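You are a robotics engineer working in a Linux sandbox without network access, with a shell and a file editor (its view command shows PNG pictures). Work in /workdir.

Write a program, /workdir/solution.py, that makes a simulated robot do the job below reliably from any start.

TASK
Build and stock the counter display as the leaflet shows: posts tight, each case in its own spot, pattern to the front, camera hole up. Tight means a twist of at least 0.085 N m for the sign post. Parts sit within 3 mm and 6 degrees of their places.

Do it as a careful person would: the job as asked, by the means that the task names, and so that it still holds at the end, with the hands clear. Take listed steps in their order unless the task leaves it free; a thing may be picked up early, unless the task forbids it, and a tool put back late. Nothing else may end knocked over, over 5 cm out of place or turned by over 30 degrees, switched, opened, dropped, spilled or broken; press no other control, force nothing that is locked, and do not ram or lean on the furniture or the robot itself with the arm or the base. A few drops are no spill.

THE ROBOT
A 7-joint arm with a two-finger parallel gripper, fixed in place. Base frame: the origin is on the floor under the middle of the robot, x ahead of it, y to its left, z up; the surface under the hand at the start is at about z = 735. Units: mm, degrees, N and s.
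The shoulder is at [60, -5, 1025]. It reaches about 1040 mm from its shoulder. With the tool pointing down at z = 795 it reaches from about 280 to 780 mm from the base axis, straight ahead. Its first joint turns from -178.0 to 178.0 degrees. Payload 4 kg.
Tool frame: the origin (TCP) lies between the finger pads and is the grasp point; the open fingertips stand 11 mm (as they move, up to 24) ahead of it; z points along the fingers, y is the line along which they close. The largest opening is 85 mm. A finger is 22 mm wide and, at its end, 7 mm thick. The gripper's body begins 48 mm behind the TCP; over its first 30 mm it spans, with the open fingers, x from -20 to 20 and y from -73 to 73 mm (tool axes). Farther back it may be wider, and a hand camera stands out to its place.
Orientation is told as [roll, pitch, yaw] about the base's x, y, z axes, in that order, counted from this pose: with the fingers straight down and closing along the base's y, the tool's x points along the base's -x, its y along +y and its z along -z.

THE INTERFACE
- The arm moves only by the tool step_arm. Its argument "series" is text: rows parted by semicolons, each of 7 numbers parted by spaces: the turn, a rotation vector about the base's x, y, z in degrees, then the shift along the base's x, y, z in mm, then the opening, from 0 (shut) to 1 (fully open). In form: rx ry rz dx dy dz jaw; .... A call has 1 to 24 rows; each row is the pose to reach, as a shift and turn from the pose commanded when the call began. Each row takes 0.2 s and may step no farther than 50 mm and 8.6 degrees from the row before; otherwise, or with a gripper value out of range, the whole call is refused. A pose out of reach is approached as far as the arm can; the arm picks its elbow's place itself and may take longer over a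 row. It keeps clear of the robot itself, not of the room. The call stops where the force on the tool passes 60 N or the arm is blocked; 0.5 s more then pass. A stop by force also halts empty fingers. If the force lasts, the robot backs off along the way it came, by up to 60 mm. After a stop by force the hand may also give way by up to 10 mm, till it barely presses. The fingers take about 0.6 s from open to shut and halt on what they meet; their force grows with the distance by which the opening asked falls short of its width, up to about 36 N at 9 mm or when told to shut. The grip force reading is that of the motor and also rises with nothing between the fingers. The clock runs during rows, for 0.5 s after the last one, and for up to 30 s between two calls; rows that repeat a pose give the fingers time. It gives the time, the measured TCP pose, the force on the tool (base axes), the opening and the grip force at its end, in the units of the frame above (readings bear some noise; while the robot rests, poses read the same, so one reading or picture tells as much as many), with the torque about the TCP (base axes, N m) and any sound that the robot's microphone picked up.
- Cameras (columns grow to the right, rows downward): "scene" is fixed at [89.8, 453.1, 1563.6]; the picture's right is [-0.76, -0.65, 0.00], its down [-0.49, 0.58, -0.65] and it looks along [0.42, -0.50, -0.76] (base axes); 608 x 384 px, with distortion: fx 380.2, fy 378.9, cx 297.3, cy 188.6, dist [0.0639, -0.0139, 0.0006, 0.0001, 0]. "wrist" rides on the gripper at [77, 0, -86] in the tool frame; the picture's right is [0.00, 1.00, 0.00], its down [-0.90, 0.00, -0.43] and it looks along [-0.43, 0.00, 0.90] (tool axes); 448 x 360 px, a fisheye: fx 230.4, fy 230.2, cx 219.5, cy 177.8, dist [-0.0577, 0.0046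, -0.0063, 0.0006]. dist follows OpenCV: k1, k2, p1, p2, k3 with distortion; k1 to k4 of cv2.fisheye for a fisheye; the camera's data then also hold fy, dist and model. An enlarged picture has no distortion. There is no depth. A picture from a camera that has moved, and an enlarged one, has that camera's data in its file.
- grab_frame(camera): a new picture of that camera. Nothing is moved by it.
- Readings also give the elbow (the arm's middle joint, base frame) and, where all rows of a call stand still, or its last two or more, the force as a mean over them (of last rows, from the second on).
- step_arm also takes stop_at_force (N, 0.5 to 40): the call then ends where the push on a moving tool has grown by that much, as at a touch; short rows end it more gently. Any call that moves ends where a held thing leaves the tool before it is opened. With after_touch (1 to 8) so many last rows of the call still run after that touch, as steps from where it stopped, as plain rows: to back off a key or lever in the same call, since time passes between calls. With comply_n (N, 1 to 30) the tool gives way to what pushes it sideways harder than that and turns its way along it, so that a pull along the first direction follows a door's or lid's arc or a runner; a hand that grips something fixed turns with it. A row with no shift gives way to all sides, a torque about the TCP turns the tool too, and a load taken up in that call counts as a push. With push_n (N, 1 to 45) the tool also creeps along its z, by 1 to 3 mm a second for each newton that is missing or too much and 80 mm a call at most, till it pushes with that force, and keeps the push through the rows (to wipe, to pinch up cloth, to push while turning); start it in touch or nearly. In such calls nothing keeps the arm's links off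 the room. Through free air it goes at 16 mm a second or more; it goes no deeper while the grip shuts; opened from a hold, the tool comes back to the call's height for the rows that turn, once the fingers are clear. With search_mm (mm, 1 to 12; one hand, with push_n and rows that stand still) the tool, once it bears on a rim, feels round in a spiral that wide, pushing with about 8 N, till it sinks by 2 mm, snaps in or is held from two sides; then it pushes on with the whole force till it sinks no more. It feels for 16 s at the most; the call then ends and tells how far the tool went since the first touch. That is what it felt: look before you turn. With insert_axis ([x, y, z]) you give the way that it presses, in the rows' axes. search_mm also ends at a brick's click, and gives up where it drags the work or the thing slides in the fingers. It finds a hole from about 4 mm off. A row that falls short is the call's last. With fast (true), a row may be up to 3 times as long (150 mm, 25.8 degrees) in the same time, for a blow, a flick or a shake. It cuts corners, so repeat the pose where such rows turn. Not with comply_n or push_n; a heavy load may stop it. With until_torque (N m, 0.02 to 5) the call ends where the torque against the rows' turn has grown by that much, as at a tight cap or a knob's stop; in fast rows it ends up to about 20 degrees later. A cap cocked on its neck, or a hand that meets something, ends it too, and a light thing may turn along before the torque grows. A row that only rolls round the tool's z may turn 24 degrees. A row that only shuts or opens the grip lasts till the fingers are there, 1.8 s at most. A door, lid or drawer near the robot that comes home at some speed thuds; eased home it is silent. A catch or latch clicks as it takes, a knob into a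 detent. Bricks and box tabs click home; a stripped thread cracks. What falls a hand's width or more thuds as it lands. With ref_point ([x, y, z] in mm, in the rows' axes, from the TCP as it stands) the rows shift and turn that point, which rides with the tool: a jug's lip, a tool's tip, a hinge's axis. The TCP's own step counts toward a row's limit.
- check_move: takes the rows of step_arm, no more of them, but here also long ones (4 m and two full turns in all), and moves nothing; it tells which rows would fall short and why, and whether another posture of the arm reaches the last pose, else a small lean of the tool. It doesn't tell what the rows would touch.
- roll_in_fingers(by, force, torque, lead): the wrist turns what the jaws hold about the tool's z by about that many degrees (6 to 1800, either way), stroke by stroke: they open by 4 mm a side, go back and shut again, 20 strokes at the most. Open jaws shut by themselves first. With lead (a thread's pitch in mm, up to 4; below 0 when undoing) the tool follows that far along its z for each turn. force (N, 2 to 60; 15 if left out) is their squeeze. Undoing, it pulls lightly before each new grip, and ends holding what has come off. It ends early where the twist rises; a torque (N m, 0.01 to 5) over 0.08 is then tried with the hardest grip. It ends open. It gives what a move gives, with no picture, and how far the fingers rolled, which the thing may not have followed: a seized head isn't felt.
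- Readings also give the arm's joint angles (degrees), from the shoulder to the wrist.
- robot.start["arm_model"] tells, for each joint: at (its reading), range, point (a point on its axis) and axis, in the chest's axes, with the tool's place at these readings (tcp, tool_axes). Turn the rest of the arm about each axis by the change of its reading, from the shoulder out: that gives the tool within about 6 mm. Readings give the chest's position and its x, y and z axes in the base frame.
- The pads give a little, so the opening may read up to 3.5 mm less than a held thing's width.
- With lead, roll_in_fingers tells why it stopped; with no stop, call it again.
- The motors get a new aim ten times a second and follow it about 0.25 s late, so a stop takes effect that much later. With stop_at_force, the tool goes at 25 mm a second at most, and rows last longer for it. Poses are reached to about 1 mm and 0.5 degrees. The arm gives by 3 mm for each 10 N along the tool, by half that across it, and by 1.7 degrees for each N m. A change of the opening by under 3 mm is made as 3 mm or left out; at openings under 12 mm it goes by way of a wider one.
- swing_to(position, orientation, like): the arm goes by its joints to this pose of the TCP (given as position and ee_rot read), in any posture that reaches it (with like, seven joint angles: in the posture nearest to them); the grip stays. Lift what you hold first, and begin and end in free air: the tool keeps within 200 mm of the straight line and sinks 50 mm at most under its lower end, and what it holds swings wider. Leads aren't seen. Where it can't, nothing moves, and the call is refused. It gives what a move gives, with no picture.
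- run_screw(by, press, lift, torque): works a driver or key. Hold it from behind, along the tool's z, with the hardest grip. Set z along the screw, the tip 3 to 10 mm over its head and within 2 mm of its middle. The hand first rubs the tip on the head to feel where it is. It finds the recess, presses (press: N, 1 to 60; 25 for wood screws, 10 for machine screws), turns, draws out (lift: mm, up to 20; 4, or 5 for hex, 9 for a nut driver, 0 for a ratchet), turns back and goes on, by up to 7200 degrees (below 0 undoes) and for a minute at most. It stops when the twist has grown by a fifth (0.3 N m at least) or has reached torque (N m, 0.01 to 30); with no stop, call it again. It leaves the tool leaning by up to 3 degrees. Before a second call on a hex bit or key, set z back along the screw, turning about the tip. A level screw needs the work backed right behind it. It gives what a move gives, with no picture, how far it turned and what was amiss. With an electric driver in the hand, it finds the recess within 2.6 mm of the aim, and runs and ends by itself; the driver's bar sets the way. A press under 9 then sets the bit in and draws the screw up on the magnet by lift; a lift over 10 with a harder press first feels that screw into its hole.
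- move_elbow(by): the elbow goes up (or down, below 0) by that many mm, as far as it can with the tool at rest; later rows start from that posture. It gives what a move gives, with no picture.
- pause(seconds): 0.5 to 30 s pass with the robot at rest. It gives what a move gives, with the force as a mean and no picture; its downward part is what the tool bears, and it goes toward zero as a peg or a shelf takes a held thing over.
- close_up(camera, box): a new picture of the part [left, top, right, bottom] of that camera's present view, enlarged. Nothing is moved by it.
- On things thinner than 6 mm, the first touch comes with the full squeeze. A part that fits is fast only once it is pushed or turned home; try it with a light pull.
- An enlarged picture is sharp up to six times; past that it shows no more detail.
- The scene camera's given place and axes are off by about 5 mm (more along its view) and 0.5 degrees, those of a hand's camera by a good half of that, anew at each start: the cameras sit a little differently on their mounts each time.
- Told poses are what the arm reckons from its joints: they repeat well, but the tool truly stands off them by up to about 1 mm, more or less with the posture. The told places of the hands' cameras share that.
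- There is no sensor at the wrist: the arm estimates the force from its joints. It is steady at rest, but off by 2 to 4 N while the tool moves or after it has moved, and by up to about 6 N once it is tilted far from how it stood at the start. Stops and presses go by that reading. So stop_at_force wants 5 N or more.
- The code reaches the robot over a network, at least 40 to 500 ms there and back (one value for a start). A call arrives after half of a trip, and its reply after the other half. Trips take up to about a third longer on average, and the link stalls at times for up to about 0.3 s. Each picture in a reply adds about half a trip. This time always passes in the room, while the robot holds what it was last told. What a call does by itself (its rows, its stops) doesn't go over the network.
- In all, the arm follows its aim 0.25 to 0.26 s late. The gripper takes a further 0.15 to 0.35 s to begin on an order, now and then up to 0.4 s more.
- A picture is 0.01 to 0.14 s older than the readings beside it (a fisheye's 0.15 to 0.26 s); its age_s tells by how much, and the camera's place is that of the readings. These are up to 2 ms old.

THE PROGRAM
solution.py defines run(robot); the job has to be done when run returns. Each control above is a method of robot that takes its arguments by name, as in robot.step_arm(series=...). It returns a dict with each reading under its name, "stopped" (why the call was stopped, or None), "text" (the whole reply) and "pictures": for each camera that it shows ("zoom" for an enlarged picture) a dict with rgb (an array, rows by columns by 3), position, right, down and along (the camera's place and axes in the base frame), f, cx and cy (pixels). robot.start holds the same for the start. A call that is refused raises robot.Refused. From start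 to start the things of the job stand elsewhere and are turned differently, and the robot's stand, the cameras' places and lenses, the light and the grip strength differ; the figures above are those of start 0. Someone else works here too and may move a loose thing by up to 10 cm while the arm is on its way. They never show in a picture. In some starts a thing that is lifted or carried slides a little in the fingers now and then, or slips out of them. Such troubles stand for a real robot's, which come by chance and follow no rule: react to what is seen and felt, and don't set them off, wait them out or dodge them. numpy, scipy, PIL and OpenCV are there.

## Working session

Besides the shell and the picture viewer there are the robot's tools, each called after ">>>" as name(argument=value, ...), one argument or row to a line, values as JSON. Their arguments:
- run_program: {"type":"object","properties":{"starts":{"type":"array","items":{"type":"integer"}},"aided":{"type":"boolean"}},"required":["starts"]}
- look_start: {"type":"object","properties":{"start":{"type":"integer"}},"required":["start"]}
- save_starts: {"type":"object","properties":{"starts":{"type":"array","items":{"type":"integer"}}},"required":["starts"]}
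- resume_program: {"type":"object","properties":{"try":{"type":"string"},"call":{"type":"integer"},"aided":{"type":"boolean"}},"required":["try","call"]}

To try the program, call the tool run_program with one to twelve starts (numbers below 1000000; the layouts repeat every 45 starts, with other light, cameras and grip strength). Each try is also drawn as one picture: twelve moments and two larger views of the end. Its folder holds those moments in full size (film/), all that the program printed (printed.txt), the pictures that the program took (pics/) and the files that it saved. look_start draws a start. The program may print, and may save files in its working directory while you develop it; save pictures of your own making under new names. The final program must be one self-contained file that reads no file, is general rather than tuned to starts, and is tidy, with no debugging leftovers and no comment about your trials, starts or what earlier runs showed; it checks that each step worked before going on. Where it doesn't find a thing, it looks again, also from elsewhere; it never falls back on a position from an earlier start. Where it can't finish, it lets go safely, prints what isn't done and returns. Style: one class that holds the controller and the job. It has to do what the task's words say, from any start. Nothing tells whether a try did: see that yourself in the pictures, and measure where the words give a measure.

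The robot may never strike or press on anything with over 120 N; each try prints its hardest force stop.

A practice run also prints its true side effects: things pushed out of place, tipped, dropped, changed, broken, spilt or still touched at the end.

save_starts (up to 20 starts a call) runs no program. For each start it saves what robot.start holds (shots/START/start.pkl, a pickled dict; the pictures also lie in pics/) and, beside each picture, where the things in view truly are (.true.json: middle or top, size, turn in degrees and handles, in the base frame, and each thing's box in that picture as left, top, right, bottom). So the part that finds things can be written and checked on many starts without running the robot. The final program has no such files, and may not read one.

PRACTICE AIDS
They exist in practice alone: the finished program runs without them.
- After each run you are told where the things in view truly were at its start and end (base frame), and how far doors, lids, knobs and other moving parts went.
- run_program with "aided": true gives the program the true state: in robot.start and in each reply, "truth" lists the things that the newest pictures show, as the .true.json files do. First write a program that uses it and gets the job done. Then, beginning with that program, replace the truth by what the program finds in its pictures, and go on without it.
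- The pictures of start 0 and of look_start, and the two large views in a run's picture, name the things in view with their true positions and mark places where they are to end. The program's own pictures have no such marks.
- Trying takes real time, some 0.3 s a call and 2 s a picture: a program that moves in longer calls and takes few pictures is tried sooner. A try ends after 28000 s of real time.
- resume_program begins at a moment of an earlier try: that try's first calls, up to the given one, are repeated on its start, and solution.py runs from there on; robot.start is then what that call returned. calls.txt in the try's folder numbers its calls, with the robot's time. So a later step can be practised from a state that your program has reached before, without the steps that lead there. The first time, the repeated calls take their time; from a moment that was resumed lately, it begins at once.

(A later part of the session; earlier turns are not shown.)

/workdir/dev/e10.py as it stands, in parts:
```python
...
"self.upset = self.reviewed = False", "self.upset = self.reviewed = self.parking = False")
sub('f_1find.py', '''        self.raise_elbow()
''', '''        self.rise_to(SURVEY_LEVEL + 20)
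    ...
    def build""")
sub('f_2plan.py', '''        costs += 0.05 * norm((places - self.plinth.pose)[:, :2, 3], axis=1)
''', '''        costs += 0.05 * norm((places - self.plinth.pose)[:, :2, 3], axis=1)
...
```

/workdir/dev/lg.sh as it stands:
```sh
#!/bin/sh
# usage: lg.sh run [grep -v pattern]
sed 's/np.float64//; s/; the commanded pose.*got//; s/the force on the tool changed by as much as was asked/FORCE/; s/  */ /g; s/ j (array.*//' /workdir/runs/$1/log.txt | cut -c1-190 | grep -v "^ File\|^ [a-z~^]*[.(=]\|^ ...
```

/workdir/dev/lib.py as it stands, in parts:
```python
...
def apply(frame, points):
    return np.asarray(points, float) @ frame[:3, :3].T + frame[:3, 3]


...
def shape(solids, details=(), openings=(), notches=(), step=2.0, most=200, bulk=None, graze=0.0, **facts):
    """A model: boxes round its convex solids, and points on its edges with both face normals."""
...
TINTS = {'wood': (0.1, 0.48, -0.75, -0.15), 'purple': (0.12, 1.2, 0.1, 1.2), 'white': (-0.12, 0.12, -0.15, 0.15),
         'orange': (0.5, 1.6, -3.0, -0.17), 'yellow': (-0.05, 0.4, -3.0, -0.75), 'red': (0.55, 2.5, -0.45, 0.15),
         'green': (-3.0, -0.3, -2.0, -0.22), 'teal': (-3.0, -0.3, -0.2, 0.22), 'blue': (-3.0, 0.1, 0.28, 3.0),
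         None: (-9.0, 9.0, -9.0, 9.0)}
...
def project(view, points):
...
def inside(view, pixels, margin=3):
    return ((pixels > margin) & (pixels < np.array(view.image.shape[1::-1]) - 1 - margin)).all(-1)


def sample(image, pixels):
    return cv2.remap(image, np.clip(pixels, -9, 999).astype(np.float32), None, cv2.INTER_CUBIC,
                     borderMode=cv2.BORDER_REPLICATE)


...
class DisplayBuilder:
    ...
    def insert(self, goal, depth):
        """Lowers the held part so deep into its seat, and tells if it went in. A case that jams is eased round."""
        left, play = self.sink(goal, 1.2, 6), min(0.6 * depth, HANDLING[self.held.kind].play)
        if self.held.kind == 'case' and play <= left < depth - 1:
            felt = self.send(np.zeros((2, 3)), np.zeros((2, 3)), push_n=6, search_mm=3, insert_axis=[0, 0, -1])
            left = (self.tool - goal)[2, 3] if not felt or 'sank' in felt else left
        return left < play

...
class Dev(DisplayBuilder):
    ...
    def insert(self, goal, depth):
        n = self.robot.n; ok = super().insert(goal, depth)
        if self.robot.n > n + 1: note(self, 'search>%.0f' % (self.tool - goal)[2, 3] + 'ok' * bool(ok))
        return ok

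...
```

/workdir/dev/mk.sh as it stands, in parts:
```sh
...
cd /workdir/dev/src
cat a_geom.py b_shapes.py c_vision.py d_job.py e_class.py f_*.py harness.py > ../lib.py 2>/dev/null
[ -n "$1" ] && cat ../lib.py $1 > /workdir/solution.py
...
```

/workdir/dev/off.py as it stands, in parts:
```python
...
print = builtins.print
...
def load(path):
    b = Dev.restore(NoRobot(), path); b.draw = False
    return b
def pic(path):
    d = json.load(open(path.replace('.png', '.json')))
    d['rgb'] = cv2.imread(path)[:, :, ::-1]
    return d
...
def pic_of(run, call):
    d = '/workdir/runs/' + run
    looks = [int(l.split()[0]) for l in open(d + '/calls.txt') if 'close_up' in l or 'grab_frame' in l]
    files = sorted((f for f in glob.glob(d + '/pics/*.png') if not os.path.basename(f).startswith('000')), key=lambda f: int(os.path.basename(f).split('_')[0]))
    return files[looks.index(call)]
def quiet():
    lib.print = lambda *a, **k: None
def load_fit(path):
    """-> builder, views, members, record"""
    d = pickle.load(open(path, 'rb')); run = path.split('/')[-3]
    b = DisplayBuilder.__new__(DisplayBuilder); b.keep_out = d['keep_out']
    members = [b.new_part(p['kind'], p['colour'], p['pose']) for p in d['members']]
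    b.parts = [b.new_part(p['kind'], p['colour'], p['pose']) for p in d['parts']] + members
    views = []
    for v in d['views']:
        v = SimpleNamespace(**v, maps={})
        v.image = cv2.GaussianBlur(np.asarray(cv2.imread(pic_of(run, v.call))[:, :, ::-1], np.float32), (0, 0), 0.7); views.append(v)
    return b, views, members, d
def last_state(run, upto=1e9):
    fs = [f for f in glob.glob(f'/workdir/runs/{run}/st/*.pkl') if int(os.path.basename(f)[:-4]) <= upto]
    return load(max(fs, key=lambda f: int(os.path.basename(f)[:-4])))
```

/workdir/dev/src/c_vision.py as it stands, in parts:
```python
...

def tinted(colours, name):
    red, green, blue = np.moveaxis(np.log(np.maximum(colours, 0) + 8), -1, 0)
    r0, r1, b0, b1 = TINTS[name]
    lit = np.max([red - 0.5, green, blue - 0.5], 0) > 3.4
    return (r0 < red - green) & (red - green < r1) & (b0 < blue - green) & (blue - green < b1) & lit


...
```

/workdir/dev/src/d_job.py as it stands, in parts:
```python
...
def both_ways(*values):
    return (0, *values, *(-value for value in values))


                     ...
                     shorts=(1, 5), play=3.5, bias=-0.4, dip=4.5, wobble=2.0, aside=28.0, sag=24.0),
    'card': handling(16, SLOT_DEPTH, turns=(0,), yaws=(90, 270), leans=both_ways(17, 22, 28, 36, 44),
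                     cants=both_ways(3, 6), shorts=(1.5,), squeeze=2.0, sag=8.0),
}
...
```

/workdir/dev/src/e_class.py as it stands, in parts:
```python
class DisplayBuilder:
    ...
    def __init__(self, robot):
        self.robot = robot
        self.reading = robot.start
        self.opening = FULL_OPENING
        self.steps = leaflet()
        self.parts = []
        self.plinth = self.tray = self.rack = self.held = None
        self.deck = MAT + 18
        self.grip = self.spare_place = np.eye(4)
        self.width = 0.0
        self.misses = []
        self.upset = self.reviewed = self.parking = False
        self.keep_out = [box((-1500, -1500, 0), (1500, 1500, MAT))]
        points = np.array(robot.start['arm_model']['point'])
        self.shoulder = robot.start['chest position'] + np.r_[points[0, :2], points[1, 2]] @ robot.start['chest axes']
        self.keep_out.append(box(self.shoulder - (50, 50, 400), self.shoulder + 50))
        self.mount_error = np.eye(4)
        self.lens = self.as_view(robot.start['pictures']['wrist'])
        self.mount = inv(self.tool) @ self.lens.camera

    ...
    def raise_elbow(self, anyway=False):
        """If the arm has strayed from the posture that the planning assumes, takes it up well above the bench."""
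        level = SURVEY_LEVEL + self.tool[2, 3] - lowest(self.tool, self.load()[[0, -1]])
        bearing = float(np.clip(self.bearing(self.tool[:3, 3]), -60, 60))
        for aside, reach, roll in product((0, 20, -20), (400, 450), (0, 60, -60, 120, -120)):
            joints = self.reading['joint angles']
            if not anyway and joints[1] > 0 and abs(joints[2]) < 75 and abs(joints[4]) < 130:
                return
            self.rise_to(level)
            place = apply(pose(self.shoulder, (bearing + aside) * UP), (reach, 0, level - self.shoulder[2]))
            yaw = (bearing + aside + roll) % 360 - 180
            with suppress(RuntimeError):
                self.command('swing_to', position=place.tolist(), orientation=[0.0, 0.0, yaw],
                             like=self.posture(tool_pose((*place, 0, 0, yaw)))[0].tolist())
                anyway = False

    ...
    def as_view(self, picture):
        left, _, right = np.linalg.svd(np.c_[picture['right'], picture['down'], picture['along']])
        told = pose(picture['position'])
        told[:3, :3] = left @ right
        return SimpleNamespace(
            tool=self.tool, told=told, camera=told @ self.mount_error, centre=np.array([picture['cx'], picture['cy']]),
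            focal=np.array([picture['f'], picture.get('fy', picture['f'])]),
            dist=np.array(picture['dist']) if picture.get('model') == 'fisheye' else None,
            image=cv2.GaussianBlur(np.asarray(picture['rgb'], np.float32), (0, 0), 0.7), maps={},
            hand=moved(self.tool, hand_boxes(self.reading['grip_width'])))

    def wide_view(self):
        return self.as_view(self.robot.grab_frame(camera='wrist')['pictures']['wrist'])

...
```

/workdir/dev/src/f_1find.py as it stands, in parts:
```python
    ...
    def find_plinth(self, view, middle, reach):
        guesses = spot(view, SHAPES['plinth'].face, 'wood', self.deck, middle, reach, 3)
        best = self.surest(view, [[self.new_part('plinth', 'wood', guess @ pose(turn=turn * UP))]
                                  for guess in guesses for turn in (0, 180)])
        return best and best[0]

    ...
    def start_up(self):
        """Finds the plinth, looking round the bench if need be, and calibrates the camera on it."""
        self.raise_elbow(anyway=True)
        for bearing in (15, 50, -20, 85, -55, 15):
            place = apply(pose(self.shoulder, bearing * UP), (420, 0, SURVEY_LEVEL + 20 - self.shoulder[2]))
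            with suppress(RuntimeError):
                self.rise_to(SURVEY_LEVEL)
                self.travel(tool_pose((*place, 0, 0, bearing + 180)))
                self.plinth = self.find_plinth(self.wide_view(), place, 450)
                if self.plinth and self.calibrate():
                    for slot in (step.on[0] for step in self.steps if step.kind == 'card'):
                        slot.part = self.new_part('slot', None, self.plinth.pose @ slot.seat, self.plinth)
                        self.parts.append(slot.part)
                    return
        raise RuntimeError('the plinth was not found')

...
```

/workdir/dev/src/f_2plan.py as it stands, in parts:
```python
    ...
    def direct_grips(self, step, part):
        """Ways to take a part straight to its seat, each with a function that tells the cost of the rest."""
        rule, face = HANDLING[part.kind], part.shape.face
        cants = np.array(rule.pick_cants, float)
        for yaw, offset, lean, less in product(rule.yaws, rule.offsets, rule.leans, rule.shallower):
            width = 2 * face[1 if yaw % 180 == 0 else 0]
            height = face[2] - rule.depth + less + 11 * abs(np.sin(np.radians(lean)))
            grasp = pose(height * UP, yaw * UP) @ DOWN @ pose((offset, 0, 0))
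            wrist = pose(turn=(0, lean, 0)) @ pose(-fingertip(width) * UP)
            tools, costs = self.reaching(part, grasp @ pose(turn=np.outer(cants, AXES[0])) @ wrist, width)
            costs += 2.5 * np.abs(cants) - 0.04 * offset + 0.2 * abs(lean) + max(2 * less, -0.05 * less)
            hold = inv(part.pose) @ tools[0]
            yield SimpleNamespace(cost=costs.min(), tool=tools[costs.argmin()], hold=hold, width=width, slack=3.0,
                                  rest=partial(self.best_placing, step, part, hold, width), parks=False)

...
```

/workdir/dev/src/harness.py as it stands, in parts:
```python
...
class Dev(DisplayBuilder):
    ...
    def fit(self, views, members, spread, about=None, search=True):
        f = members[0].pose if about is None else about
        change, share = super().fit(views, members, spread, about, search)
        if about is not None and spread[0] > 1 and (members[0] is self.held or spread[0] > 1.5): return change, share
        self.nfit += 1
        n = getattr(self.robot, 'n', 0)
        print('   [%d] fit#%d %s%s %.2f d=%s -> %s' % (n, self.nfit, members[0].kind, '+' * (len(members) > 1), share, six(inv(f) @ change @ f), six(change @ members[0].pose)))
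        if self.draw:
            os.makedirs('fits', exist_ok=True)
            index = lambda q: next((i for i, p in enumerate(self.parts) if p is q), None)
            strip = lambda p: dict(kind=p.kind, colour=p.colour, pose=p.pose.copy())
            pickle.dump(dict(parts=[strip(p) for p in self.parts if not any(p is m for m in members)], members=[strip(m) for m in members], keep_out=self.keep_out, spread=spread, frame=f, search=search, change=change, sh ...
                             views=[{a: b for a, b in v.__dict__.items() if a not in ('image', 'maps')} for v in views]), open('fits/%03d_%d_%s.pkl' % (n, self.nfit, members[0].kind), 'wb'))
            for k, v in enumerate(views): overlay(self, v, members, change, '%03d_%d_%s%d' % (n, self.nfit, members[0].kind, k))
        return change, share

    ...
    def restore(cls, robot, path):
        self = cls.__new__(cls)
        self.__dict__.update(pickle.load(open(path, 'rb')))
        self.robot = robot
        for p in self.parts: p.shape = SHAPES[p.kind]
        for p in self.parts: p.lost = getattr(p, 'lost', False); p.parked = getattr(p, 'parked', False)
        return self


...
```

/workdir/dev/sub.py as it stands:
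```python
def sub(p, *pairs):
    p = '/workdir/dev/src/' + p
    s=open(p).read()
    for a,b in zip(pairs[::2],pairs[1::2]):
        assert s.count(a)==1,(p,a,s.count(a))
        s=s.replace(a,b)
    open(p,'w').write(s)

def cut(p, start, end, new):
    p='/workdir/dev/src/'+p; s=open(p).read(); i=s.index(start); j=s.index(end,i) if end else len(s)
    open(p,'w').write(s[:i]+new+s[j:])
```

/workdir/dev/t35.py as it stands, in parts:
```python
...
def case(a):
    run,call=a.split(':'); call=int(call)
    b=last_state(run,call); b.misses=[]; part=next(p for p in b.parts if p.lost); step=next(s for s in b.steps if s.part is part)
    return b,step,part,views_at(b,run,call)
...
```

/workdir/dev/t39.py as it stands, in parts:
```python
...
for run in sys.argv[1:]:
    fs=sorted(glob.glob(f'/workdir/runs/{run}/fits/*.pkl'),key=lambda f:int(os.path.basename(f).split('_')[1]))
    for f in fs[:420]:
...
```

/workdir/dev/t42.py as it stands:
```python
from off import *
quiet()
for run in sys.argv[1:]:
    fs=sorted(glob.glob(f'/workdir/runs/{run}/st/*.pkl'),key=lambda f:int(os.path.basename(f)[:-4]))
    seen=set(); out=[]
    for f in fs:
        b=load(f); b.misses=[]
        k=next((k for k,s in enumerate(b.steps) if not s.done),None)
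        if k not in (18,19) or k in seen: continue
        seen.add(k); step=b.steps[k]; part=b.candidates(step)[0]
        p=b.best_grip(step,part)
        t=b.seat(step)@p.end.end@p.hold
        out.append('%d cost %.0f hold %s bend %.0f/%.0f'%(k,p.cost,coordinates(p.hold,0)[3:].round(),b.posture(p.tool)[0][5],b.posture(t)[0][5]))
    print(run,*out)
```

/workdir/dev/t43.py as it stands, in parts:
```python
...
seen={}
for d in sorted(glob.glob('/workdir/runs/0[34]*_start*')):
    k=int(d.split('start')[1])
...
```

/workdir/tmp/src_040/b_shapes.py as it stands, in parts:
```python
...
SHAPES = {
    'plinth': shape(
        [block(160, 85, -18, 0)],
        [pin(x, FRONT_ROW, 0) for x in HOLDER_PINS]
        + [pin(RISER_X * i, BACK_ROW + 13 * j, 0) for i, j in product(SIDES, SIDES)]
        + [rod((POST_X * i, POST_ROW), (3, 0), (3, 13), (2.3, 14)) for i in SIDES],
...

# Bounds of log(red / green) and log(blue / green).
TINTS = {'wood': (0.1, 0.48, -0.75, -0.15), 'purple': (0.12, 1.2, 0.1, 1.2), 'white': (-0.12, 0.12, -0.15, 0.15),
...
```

```bash
cd /workdir/dev; ./lg.sh 046_start49 | sed -n '1,/=== step 0/p' | grep -v "holder\|tray\|rack" | tail -42 | cut -c1-150; ls ../runs/046_start49/pics | head -30 | tr '\n' ' '
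```

```text
 [38] fit#163 riser 0.29 d=[ 0.19 -4.54 1.11 1.55 -0.99 -0.93] -> [517.82 -40.65 742.11 1.9 -0.18 53.07]
 [38] fit#164 riser 0.39 d=[-3.98 -3.23 0.4 0.24 0.69 0.52] -> [534.88 -59.9 741.4 0.02 0.74 36.52]
 [38] fit#165 riser 0.29 d=[-2.02 -8.24 0.19 1.8 -0.69 -7.54] -> [532.75 -39.2 741.19 1.49 2.05 142.45]
 [38] fit#166 riser 0.35 d=[ 3.25 1.17 -1.3 0.3 2.25 4.26] -> [588.54 -58.44 739.7 -2.47 1.52 136.24]
 [38] fit#167 riser 0.32 d=[-5.43 -1.47 0.58 0.73 3.23 -2.57] -> [573.33 -99.46 741.58 -0.67 3.34 45.41]
 NOTE swing [-10.7, 8.6, 115.3, 14.1]
 [43] fit#174 shelf 0.98 d=[ 0.35 0.02 -1.5 -0.01 0.01 -0.04] -> [328.49 195.67 738.83 -0.02 -0.01 134.99]
 NOTE swing [-8.2, -22.5, 99.7, 9.4]
 NOTE swing [-15.2, -9.2, 105.2, -8.0]
 [52] fit#190 riser 0.17 d=[-0.78 -0.33 -0.13 -0.01 -0.42 1.72] -> [105.43 599.93 740.87 0.14 -0.4 43.72]
 [52] fit#191 riser 0.00 d=[-0. -0. 0. 0. 0. -0.] -> [114.77 614.03 741. 0. 0. 132. ]
 [52] fit#192 riser 0.00 d=[-0. 0. 0. 0. 0. -0.] -> [232.26 677.83 741. 0. 0. 132. ]
 [52] fit#193 riser 0.30 d=[-0.4 -7.4 -1.79 0.66 -0.07 1.74] -> [ 93.82 611.44 739.21 0.66 0.17 43.74]
 [52] fit#194 riser 0.21 d=[-1.23 2.84 0.63 -1.26 -0.53 -1.53] -> [113.1 592.38 741.63 -0.96 -1.02 46.47]
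 [56] fit#195 riser 0.00 d=[-0. 0. 0. 0. 0. -0.] -> [705.61 329.91 741. 0. 0. 132. ]
 [56] fit#196 riser 0.00 d=[ 0. 0. 0. 0. 0. -0.] -> [690.72 344.5 741. 0. 0. 132. ]
 [56] fit#197 riser 0.00 d=[-0. 0. 0. 0. 0. -0.] -> [716.92 317.35 741. 0. 0. 132. ]
 [56] fit#198 riser 0.48 d=[ 0.91 -0.49 0.47 -0.84 0.15 -0.09] -> [742.88 82.91 741.47 -0.86 -0.21 47.91]
 [56] fit#199 riser 0.00 d=[0. 0. 0. 0. 0. 0.] -> [854.92 357.64 741. 0. 0. 126. ]
 [63] fit#200 riser 0.37 d=[ 3.85 -4.66 0.48 2.34 -1.39 -1.72] -> [570.15 -56.89 741.48 2.47 2.97 160.24]
 [63] fit#201 riser 0.40 d=[-4.65 -2.21 -0.32 0.68 3.34 1.16] -> [530.08 -58.95 740.68 -0.58 3.45 43.15]
 [63] fit#202 riser 0.31 d=[ 7.78 2.96 1.23 -1.2 3.53 -0.97] -> [588.03 -65.35 742.23 -4.41 0.87 118.98]
 [63] fit#203 riser 0.41 d=[ 1.08 -1.64 0.76 1.17 -1.27 -1.89] -> [789.36 54.9 741.76 2.05 0.81 136.09]
 [63] fit#204 riser 0.45 d=[ 2.72 0.68 0.93 1.15 0.84 -2.73] -> [789.6 35.14 741.93 0.73 1.27 45.27]
 [66] fit#205 shelf 0.80 d=[ 0.07 0.21 0.5 -0.03 -0.21 0.02] -> [328.29 195.57 739.7 0.24 -0.14 135.01]
 [68] fit#211 riser 0.26 d=[ 0.03 -1.3 -0.42 0.72 -1.05 -0.48] -> [ 66.86 614.25 740.58 0.88 -0.93 17.52]
 [68] fit#212 riser 1.00 d=[-0.18 -4.56 -0.5 1.41 -0.08 -1.72] -> [ 26.99 520.33 740.5 0.82 1.58 130.27]
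 [68] fit#213 riser 0.43 d=[ 1.38 -0.36 -0.13 0.11 -1.18 0.41] -> [102.73 579.59 740.87 0.6 -1.06 48.41]
 [68] fit#214 riser 0.37 d=[ 5.19 2.4 0.22 0.6 -1.07 -0.26] -> [ 74.67 607.37 741.22 0.87 -0.89 29.74]
 [68] fit#215 riser 0.42 d=[-1.28 6.64 0.69 -1.72 -0.07 -2.21] -> [ 47.5 601.77 741.69 -1.03 -1.74 111.78]
 [70] fit#220 riser 0.32 d=[-0.13 1.44 0.72 -0.91 -0.2 0.27] -> [139.61 717.29 741.72 -0.72 -0.66 60.26]
 [70] fit#221 riser 0.14 d=[ 1.39 -1.69 1.18 0.91 0.17 -0.42] -> [157.38 717.7 742.18 0.15 1.21 143.57]
 [70] fit#222 riser 0.25 d=[-0. 10. 0.54 -3.94 0.18 -1.84] -> [128.8 595.17 741.54 -2.22 -4.42 130.09]
 [70] fit#223 riser 0.11 d=[ 1.07 -0.14 0.02 0.06 0.5 -0.03] -> [129.31 617.6 741.02 -0.15 0.49 47.97]
 [76] fit#224 riser 0.00 d=[ 0. 0. 0. 0. 0. -0.] -> [910.23 475.67 741. 0. 0. 132. ]
 [76] fit#225 riser 0.00 d=[-0. 0. 0. 0. 0. 0.] -> [911.58 498.32 741. 0. 0. 48. ]
 [76] fit#226 riser 0.00 d=[-0. 0. 0. 0. 0. -0.] -> [700.2 332.03 741. 0. 0. 132. ]
 [76] fit#227 riser 0.00 d=[ 0. 0. 0. 0. 0. -0.] -> [686.18 345.66 741. 0. 0. 132. ]
 [76] fit#228 riser 0.41 d=[ 1.79 -7.66 -0.04 0.08 -0.15 2.77] -> [784.36 102.35 740.96 0.22 0.02 134.77]
mount [ 1.84 -2.51 0.03 0.03 -0.02 -0.21] plinth [443.82 317.46 757.66 0. 0. -32.86]
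False 76 pli(0,0,0|0.95) slo(-75,-68,0|0.00) slo(75,-68,0|0.00) tra(292,-64,-2|0.87) pos(227,11,-2|0.87) pos(285,-1,-2|0.87) sig(351,-76,-2|0.87) car(
=== step 0 post None install
000_scene.json 000_scene.png 000_wrist.json 000_wrist.png 005_wrist.json 005_wrist.png 009_zoom.json 009_zoom.png 012_zoom.json 012_zoom.png 016_zoom.json 016_zoom.png 020_zoom.json 020_zoom.png 022_zoom.json 022_zoom.png 026_wrist.json 026_wrist.png 027_zoom.json 027_zoom.png 030_wrist.json 030_wrist.png 031_zoom.json 031_zoom.png 035_wrist.json 035_wrist.png 036_zoom.json 036_zoom.png 039_wrist.json 039_wrist.png 
```

```bash
cd /workdir/runs/046_start49; python - <<'EOF'
import cv2,numpy as np,sys
sys.path.insert(0,'/workdir/dev')
from off import *
fs=[pic_of('046_start49',c) for c in (38,63)]+['pics/027_zoom.png']
ims=[cv2.imread(f) for f in fs]; h=500
cv2.imwrite('/workdir/tmp/m.png',np.hstack([cv2.resize(i,(int(i.shape[1]*h/i.shape[0]),h)) for i in ims]))
b=last_state('046_start49',80)
for f in fs:
    v=b.as_view(pic(f))
    for p in ((566,-40,801),(483,-26,801),(520,-80,741),(444,317,759)):
        u=project(v,np.array([p],float))
        if inside(v,u)[0]: c=sample(v.image,u[None])[0,0]; l=np.log(c+8); print(f[-12:],p,c.round(),(l[0]-l[1]).round(2),(l[2]-l[1]).round(2))
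EOF
```

```text
053_zoom.png (566, -40, 801) [158. 136. 121.] 0.14 -0.11
053_zoom.png (483, -26, 801) [159. 138. 122.] 0.14 -0.11
053_zoom.png (520, -80, 741) [93. 80. 73.] 0.13 -0.09
086_zoom.png (566, -40, 801) [194. 167. 151.] 0.14 -0.1
086_zoom.png (483, -26, 801) [192. 166. 149.] 0.14 -0.1
086_zoom.png (520, -80, 741) [99. 87. 81.] 0.12 -0.07
027_zoom.png (566, -40, 801) [146. 128. 113.] 0.13 -0.11
027_zoom.png (483, -26, 801) [145. 126. 111.] 0.14 -0.11
027_zoom.png (520, -80, 741) [88. 77. 70.] 0.13 -0.09
```

View /workdir/tmp/m.png

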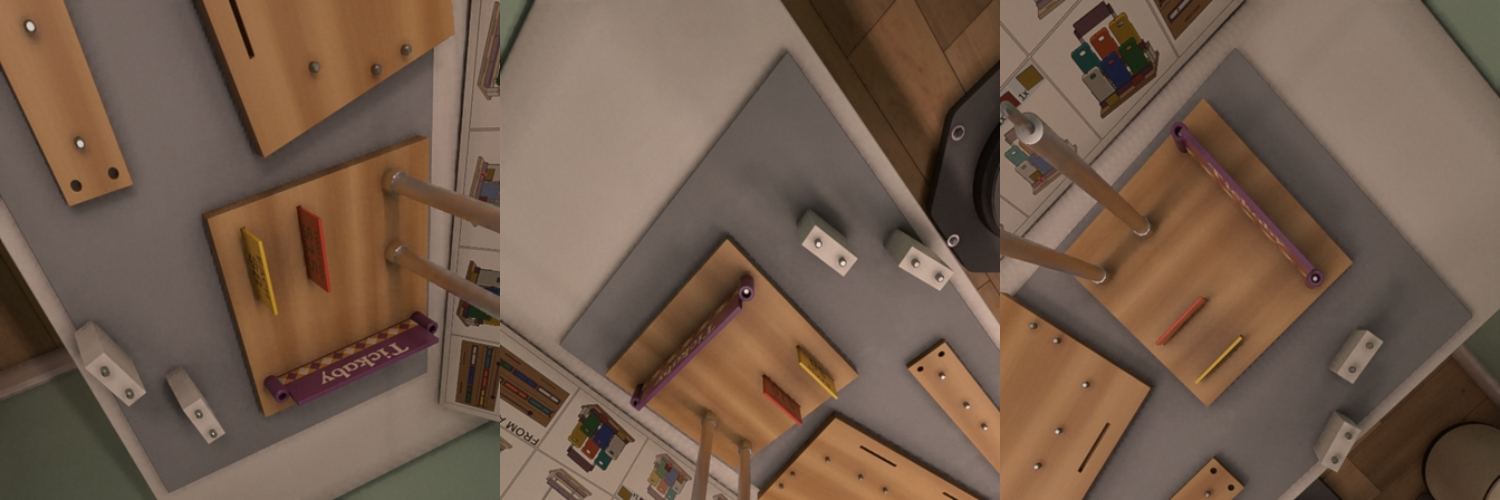

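```bash
cd /workdir/dev; cat > t44.py <<'EOF'
from off import *
quiet()
def cast(image):
    logs=np.log(image[::2,::2].reshape(-1,3)+8); ch=logs[:,::2]-logs[:,1:2]
    ch=ch[logs[:,1]>np.log(70)]
    c=np.zeros(2)
    for r in (0.3,0.2,0.12,0.08): c=np.median(ch[norm(ch-c,axis=1)<r],0)
    return c
def chroma(v,P):
    u=project(v,P); u=u[inside(v,u)]
    l=np.log(np.median(sample(v.image,u[None])[0],0)+8); return l[::2]-l[1]
seen={}
for d in sorted(glob.glob('/workdir/runs/0[34]*_start*')):
    if glob.glob(d+'/fits/*case.pkl') and glob.glob(d+'/fits/*card.pkl'): seen[int(d.split('start')[1])]=d
rows=[]
for k,d in sorted(seen.items()):
    try:
        f=sorted(glob.glob(d+'/pics/*_wrist.png'))[1]
        c=cast(cv2.GaussianBlur(cv2.imread(f)[:,:,::-1].astype(np.float32),(0,0),0.7))
        out={}
        for f in sorted(glob.glob(d+'/fits/*.pkl'),key=lambda f:int(os.path.basename(f).split('_')[0])):
            kind=f.split('_')[-1][:-4]
            if kind not in ('riser','plinth','holder','case','card'): continue
            r=pickle.load(open(f,'rb')); m=r['members'][0]; name=kind[:2]+(m['colour'] or '')[:2]
            if name in out or r['share']<0.8 or r['held']: continue
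            b,views,members,r=load_fit(f); part=members[0]; fx,fy,fz=part.shape.face
            y=9.3 if kind=='holder' else 0.6*fy if kind=='riser' else 0
            P=apply(r['change']@part.pose,[(x*fx,y*s,fz) for x in np.linspace(-.7,.7,15) for s in (-1,1)])
            out[name]=chroma(views[0],P)
        rows.append((k,c,out))
    except Exception as e: print(k,repr(e))
names=sorted({n for _,_,o in rows for n in o})
C=np.array([c for _,c,_ in rows]); print('cast mean',C.mean(0),'sd',C.std(0),'min',C.min(0),'max',C.max(0),len(C))
for n in names:
    A=np.array([o[n] for _,c,o in rows if n in o]); B=A-np.array([c for _,c,o in rows if n in o])
    print(n,len(A),'raw',A.min(0),A.max(0),'sd',A.std(0),'| balanced',B.min(0),B.max(0),'sd',B.std(0))
print(TINTS)
f='/workdir/runs/046_start49/pics/005_wrist.png'; print(cast(cv2.GaussianBlur(cv2.imread(f)[:,:,::-1].astype(np.float32),(0,0),0.7)))
EOF
python t44.py
```

```text
cast mean [ 0.03 -0.02] sd [0.04 0.04] min [-0.06 -0.1 ] max [0.13 0.06] 28
cabl 26 raw [-0.37  0.47] [-0.13  0.71] sd [0.06 0.06] | balanced [-0.37  0.56] [-0.23  0.67] sd [0.03 0.03]
cagr 26 raw [-0.73 -0.57] [-0.42 -0.4 ] sd [0.08 0.05] | balanced [-0.74 -0.55] [-0.53 -0.43] sd [0.05 0.03]
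caor 26 raw [ 0.45 -0.81] [ 0.69 -0.47] sd [0.06 0.08] | balanced [ 0.36 -0.75] [ 0.65 -0.42] sd [0.08 0.09]
care 28 raw [ 0.66 -0.25] [ 1.06 -0.06] sd [0.09 0.06] | balanced [ 0.67 -0.16] [ 0.94 -0.06] sd [0.07 0.02]
cate 25 raw [-1.37 -0.03] [-0.84  0.12] sd [0.12 0.04] | balanced [-1.31  0.04] [-0.88  0.06] sd [0.11 0.01]
cawh 25 raw [-0.07 -0.09] [0.09 0.06] sd [0.04 0.05] | balanced [-0.02 -0.02] [0.01 0.01] sd [0.01 0.01]
caye 28 raw [ 0.02 -1.12] [ 0.29 -0.66] sd [0.06 0.13] | balanced [-0.02 -1.07] [ 0.18 -0.64] sd [0.05 0.12]
hopu 28 raw [0.1  0.15] [0.51 0.45] sd [0.09 0.08] | balanced [0.14 0.11] [0.42 0.4 ] sd [0.07 0.07]
plwo 28 raw [ 0.03 -0.41] [ 0.3  -0.11] sd [0.06 0.07] | balanced [ 0.04 -0.33] [ 0.23 -0.09] sd [0.04 0.05]
riwh 28 raw [-0.06 -0.11] [0.11 0.05] sd [0.04 0.04] | balanced [-0.03 -0.04] [0.01 0.  ] sd [0.01 0.01]
{'wood': (0.1, 0.48, -0.75, -0.15), 'purple': (0.12, 1.2, 0.1, 1.2), 'white': (-0.12, 0.12, -0.15, 0.15), 'orange': (0.5, 1.6, -3.0, -0.17), 'yellow': (-0.05, 0.4, -3.0, -0.75), 'red': (0.55, 2.5, -0.45, 0.15), 'green': (-3.0, -0.3, -2.0, -0.22), 'teal': (-3.0, -0.3, -0.2, 0.22), 'blue': (-3.0, 0.1, 0.28, 3.0), None: (-9.0, 9.0, -9.0, 9.0)}
[ 0.13 -0.1 ]
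```

```bash
cd /workdir/dev; cat > /tmp/e4.py <<'EOF'
import sys; sys.path.insert(0,'/workdir/dev')
from sub import *
cut('b_shapes.py', "# Bounds of log", None, '''# Bounds of log(red / green) and log(blue / green) in a picture without a colour cast.
TINTS = {'wood': (0.05, 0.45, -0.73, -0.09), 'purple': (0.08, 1.2, 0.08, 1.2), 'white': (-0.1, 0.1, -0.12, 0.12),
         'orange': (0.44, 1.6, -3.0, -0.17), 'yellow': (-0.1, 0.35, -3.0, -0.66), 'red': (0.52, 2.5, -0.42, 0.15),
         'green': (-3.0, -0.3, -2.0, -0.2), 'teal': (-3.0, -0.3, -0.18, 0.24), 'blue': (-3.0, 0.08, 0.3, 3.0),
         None: (-9.0, 9.0, -9.0, 9.0)}

''')
sub('c_vision.py', "def tinted(colours, name):", '''def colour_cast(image):
    """The gains that would turn grey into the commonest nearly grey colour in the brighter half of a picture."""
    logs = np.log(image[::3, ::3].reshape(-1, 3) + 1)
    tints, cast = (logs - logs[:, 1:2])[logs[:, 1] >= np.median(logs[:, 1])], np.zeros(3)
    for reach in (0.15, 0.1, 0.07, 0.05, 0.05):
        cast = np.average(tints, 0, np.exp(-(norm(tints - cast, axis=1) / reach) ** 2) + 1e-12)
    return np.exp(cast).astype(np.float32)


def tinted(colours, name):''')
sub('e_class.py', "image=cv2.GaussianBlur(np.asarray(picture['rgb'], np.float32), (0, 0), 0.7), maps={},",
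"image=cv2.GaussianBlur(np.asarray(picture['rgb'], np.float32) / self.cast, (0, 0), 0.7), maps={},",
"        self.mount_error = np.eye(4)\n", "        self.mount_error, self.cast = np.eye(4), np.ones(3, np.float32)\n",
"if not anyway and joints[1] > 0 and abs", "if not anyway and abs")
sub('f_1find.py', "                self.plinth = self.find_plinth(self.wide_view(), place, 450)\n",
"                self.cast *= colour_cast(self.wide_view().image)\n                self.plinth = self.find_plinth(self.wide_view(), place, 450)\n")
sub('d_job.py', "yaws=(90, 270), leans=both_ways(17, 22, 28, 36, 44),\n                     cants", "yaws=(90, 270), offsets=(0, 6.5),\n                     leans=both_ways(8, 10, 13, 17, 22, 28, 36, 44), cants")
sub('f_2plan.py', "            width = 2 * face[1 if yaw % 180 == 0 else 0]\n", "            length, width = 2 * np.array(face[:2] if yaw % 180 == 0 else face[1::-1])\n",
"+ max(2 * less, -0.05 * less)\n", "+ max(2 * less, -0.05 * less)\n            costs += 2 * max(offset - length / 2, 0)\n")
sub('harness.py', "        for p in self.parts: p.shape = SHAPES[p.kind]\n", "        for p in self.parts: p.shape = SHAPES[p.kind]\n        self.cast = getattr(self, 'cast', np.ones(3, np.float32))\n",
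"keep_out=self.keep_out, spread", "keep_out=self.keep_out, cast=self.cast, spread")
EOF
python /tmp/e4.py; sed -i "s/\[:, :, ::-1\], np.float32), (0, 0), 0.7); views/[:, :, ::-1], np.float32) \/ d.get('cast', np.float32(1)), (0, 0), 0.7); views/" off.py; ./mk.sh main_all.py
cat > t45.py <<'EOF'
from off import *
import t44x
EOF
python - <<'EOF'
import sys; sys.path.insert(0,'/workdir/dev')
from off import *
def cast(image):
    logs=np.log(image[::2,::2].reshape(-1,3)+8); ch=logs[:,::2]-logs[:,1:2]
    ch=ch[logs[:,1]>np.log(70)]
    c=np.zeros(2)
    for r in (0.3,0.2,0.12,0.08): c=np.median(ch[norm(ch-c,axis=1)<r],0)
    return c
D=[]
for d in sorted(glob.glob('/workdir/runs/0[34]*_start*')):
    fs=sorted(glob.glob(d+'/pics/*_wrist.png'))
    if len(fs)<2: continue
    im=cv2.GaussianBlur(cv2.imread(fs[1])[:,:,::-1].astype(np.float32),(0,0),0.7)
    D.append(np.log(colour_cast(im))[::2]-cast(im))
    if np.abs(D[-1]).max()>0.03: print(d,D[-1],cast(im))
print(len(D),np.abs(D).max(0))
EOF
rm t45.py; python t42.py 046_start56 046_start52 046_start54 046_start53 046_start51 045_start48; cat t35.py
```

```text
75 [0.01 0.01]
046_start56 18 cost 21 hold [13. -0. 90.] bend 16/12 19 cost 22 hold [13. -0. 90.] bend 18/12
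046_start52 18 cost 11 hold [17. -0. 90.] bend 30/8 19 cost 6 hold [17. -0. 90.] bend 32/15
046_start54 18 cost 11 hold [17. -0. 90.] bend 12/12 19 cost 14 hold [17. -0. 90.] bend 14/9
046_start53 18 cost 6 hold [17. -0. 90.] bend 18/14 19 cost 10 hold [17. -0. 90.] bend 23/12
046_start51 18 cost 9 hold [17. -0. 90.] bend 26/13 19 cost 6 hold [17. -0. 90.] bend 30/15
045_start48 18 cost 10 hold [17. -0. 90.] bend 33/10 19 cost 5 hold [17. -0. 90.] bend 35/17
from off import *
import re, time
quiet()
def views_at(b,run,call):
    looks=[int(l.split()[0]) for l in open(f'/workdir/runs/{run}/calls.txt') if 'close_up' in l]
    k=looks.index(call); out=[]
    for c in looks[k-1:k+1]:
        L=[l for l in open(f'/workdir/runs/{run}/moves.txt') if int(l.split()[0])<=c and ' step_arm ' in l][-1]
        a=re.findall(r'\[[^\]]*\]',L)
        b.reading.update(position=eval(a[0]),ee_rot=eval(a[1]),grip_width=85.0)
        out.append(b.as_view(pic(pic_of(run,c))))
    return out
def case(a):
    run,call=a.split(':'); call=int(call)
    b=last_state(run,call); b.misses=[]; part=next(p for p in b.parts if p.lost); step=next(s for s in b.steps if s.part is part)
    return b,step,part,views_at(b,run,call)
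if __name__=='__main__':
  rows=[]
  for a in sys.argv[1:]:
    b,step,part,views=case(a)
    last=np.r_[apply(part.pose, part.shape.corners.mean(0))[:2], b.deck]
    G=b.fallen_poses(part,views,last,220)
    ok=b.refit(part,views,G,FALLEN_ROUNDS)
    print(a,len(G),ok,(inv(b.plinth.pose)@part.pose)[:3,3].round(),(inv(b.plinth.pose)@part.pose)[:3,2].round(2),['%.2f'%b.fit([v],[part],(.1,)*6,search=False)[1] for v in views])
    rows.append(np.vstack([cv2.resize(draw(b,v,[part]),(430,430),interpolation=cv2.INTER_AREA) for v in views]))
  cv2.imwrite('/workdir/tmp/m.png',np.hstack(rows))
```

```bash
cd /workdir/dev; python t35.py 046_start56:775 046_start56:845 046_start46:339; ./lg.sh 046_start46 "fit#" | sed -n '/step 8 holder purple track/,/caught 4/p' | grep -v "check$\|inspected" | head -40 | cut -c1-170
```

```text
046_start56:775 104 True [234. -21.  -8.] [0.09 0.05 0.99] ['0.86', '0.90']
046_start56:845 60 True [241. -15. -15.] [-0.04 -0.04  1.  ] ['0.94', '0.85']
046_start46:339 208 True [-98. -18.  10.] [-0.07  1.   -0.02] ['0.97', '0.70']
=== step 8 holder purple track_down
 NOTE found [-98. -18. 10.] up [ 0.02 -1. -0.01]
=== step 8 holder purple install
 take holder purple hold [ 0. 0. 32.16 0. -0. 0. ] cost 168.5 parks tool [188.62 534.46 772.79 0. -0. 134.6 ]
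 NOTE cost 168 parks
 sank, left 0.0 F [-0.4, 1.0, 1.6]
 taken width 24.0 force [-0.4, -0.3, -1.6] [82.4, 45.7, 10.5, 82.5, -9.4, 52.7, -114.4]
 [378] step_arm stopped: stopped in row 16: FORCE [273.2, 280.6, 773.6] [0.6, -0.9, 2.0]
 NOTE caught 15
 sank, left 15.4 F [0.6, -0.9, 2.0]
 let go at [ -0.03 -140.58 -16.07 0.23 0.11 0.03] F [0.6, -0.9, 2.0]
 take holder purple hold [-26.94 0. 38.31 0. -7. 0. ] cost 265.0 tool [255.25 299.8 779.91 -4.98 -4.92 -45.34]
 NOTE cost 264
 sank, left -0.2 F [0.1, 0.2, -0.1]
 taken width 24.0 force [0.8, 0.2, -1.0] [54.0, 28.9, -11.0, 118.8, 19.7, 36.9, 54.8]
 lined up holder end [-0. 0.43 2.89 12. 0. 0. ] grip [-27.12 -0. 37.54 0.03 -6.71 0.41] [68.2, 34.7, -6.9, 104.7, 26.2, 36.5, 39.6]
 NOTE SHORT [69.4, 36.1, -5.5, 104.5, 25.7, 35.9, 40.2]
 lined up holder end [-0. 0.43 2.89 12. 0.08 0. ] grip [-27.48 0.02 38.65 -0.19 -6.74 0.14] [69.0, 34.6, -6.0, 104.9, 25.5, 36.0, 39.9]
 lined up holder end [-0. 0.43 2.89 12. 0.01 0. ] grip [-27.81 0.26 39.17 -0.73 -6.79 0.05] [69.1, 34.8, -6.3, 104.3, 25.7, 37.1, 39.6]
 lined up holder end [ 0. 0.43 2.89 12. -0. 0. ] grip [-27.59 0.7 38.54 -1.33 -6.84 0.08] [68.1, 35.1, -7.2, 103.5, 25.4, 38.2, 40.4]
 lined up holder end [ 0. 0.43 2.89 -0.02 -18.82 179.01] grip [-28.86 0.53 40.51 -1.91 -6.88 -0.36] [74.7, 30.9, 23.9, 116.2, -39.4, 25.6, -66.1]
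 NOTE slid [-1.8 0.4 2.4 -0.4 1. 0.4]
 [444] step_arm stopped: stopped in row 7: FORCE [294.5, 403.8, 802.5] [-1.7, -0.5, 0.4]
 NOTE caught 4
```

View /workdir/tmp/m.png

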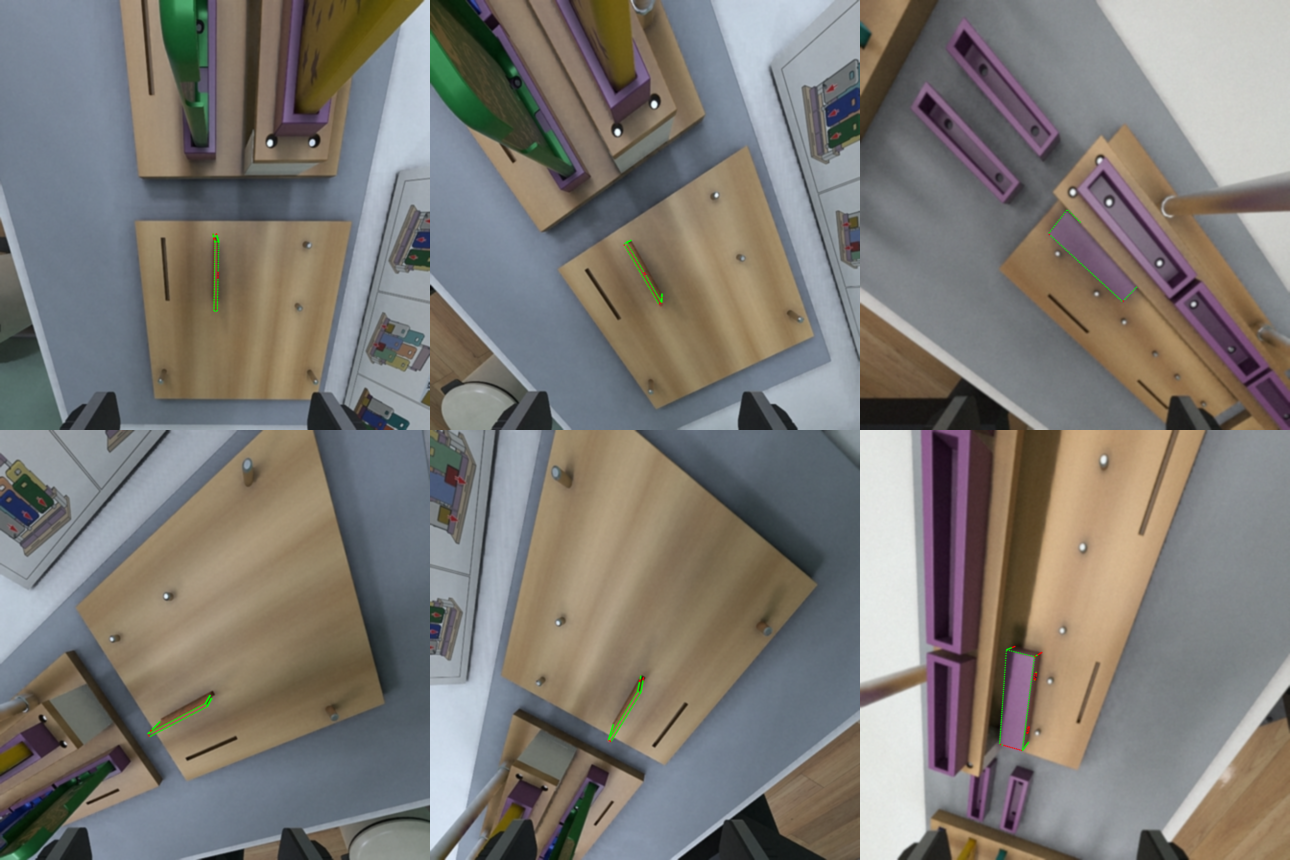

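```bash
cd /workdir/dev; ls; ls src; wc -l src/*; cat mk.sh; cat src/main_final.py src/main_all.py 2>/dev/null
```

```text
__pycache__
e1.py
e10.py
e2.py
e3.py
e4.py
e5.py
e6.py
e7.py
e8.py
e9.py
ef.py
ex.py
go.sh
he0.pkl
kin.py
lg.sh
lib.py
m1.py
m2.py
m3.py
m4.py
m5.py
mk.sh
off.py
p1.py
p2.py
p3.py
p4.py
p5.py
p6.py
p7.py
p8.py
src
sub.py
t1.py
t10.py
t11.py
t12.py
t13.py
t14.py
t15.py
t16.py
t17.py
t18.py
t19.py
t2.py
t20.py
t21.py
t22.py
t23.py
t24.py
t25.py
t26.py
t27.py
t28.py
t29.py
t3.py
t30.py
t31.py
t32.py
t33.py
t34.py
t35.py
t36.py
t37.py
t38.py
t39.py
t4.py
t40.py
t41.py
t42.py
t43.py
t44.py
t5.py
t6.py
t7.py
t8.py
t9.py
tools.py
a_geom.py
b_shapes.py
c_vision.py
d_job.py
e_class.py
f_1find.py
f_2plan.py
f_3act.py
f_4job.py
harness.py
main_all.py
main_collect.py
main_drop.py
main_final.py
main_photo.py
main_post.py
main_post2.py
main_prep.py
main_steps.py
main_trim.py
main_win.py
main_win2.py
main_x.py
   167 src/a_geom.py
   136 src/b_shapes.py
   195 src/c_vision.py
    97 src/d_job.py
   387 src/e_class.py
   265 src/f_1find.py
   125 src/f_2plan.py
   306 src/f_3act.py
    99 src/f_4job.py
   191 src/harness.py
    10 src/main_all.py
    17 src/main_collect.py
    15 src/main_drop.py
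     4 src/main_final.py
    23 src/main_photo.py
    16 src/main_post.py
    34 src/main_post2.py
     6 src/main_prep.py
    13 src/main_steps.py
    28 src/main_trim.py
    27 src/main_win.py
    46 src/main_win2.py
    21 src/main_x.py
  2228 total
#!/bin/sh
# usage: mk.sh main.py  -> solution.py
cd /workdir/dev/src
cat a_geom.py b_shapes.py c_vision.py d_job.py e_class.py f_*.py harness.py > ../lib.py 2>/dev/null
[ -n "$1" ] && cat ../lib.py $1 > /workdir/solution.py
python -c "import ast;ast.parse(open('/workdir/solution.py').read())"


def run(robot):
    DisplayBuilder(robot).build()


def run(robot):
    b = Dev(Counted(robot)); b.draw = False
    b.steps = b.steps[:LAST]
    try: b.build()
    except Exception as e:
        say('crashed at call', b.robot.n, repr(e)); print(traceback.format_exc())
    b.save()
    say('not done:', [k for k, s in enumerate(b.steps) if not s.done or s.part.lost], 'calls', b.robot.n)
```

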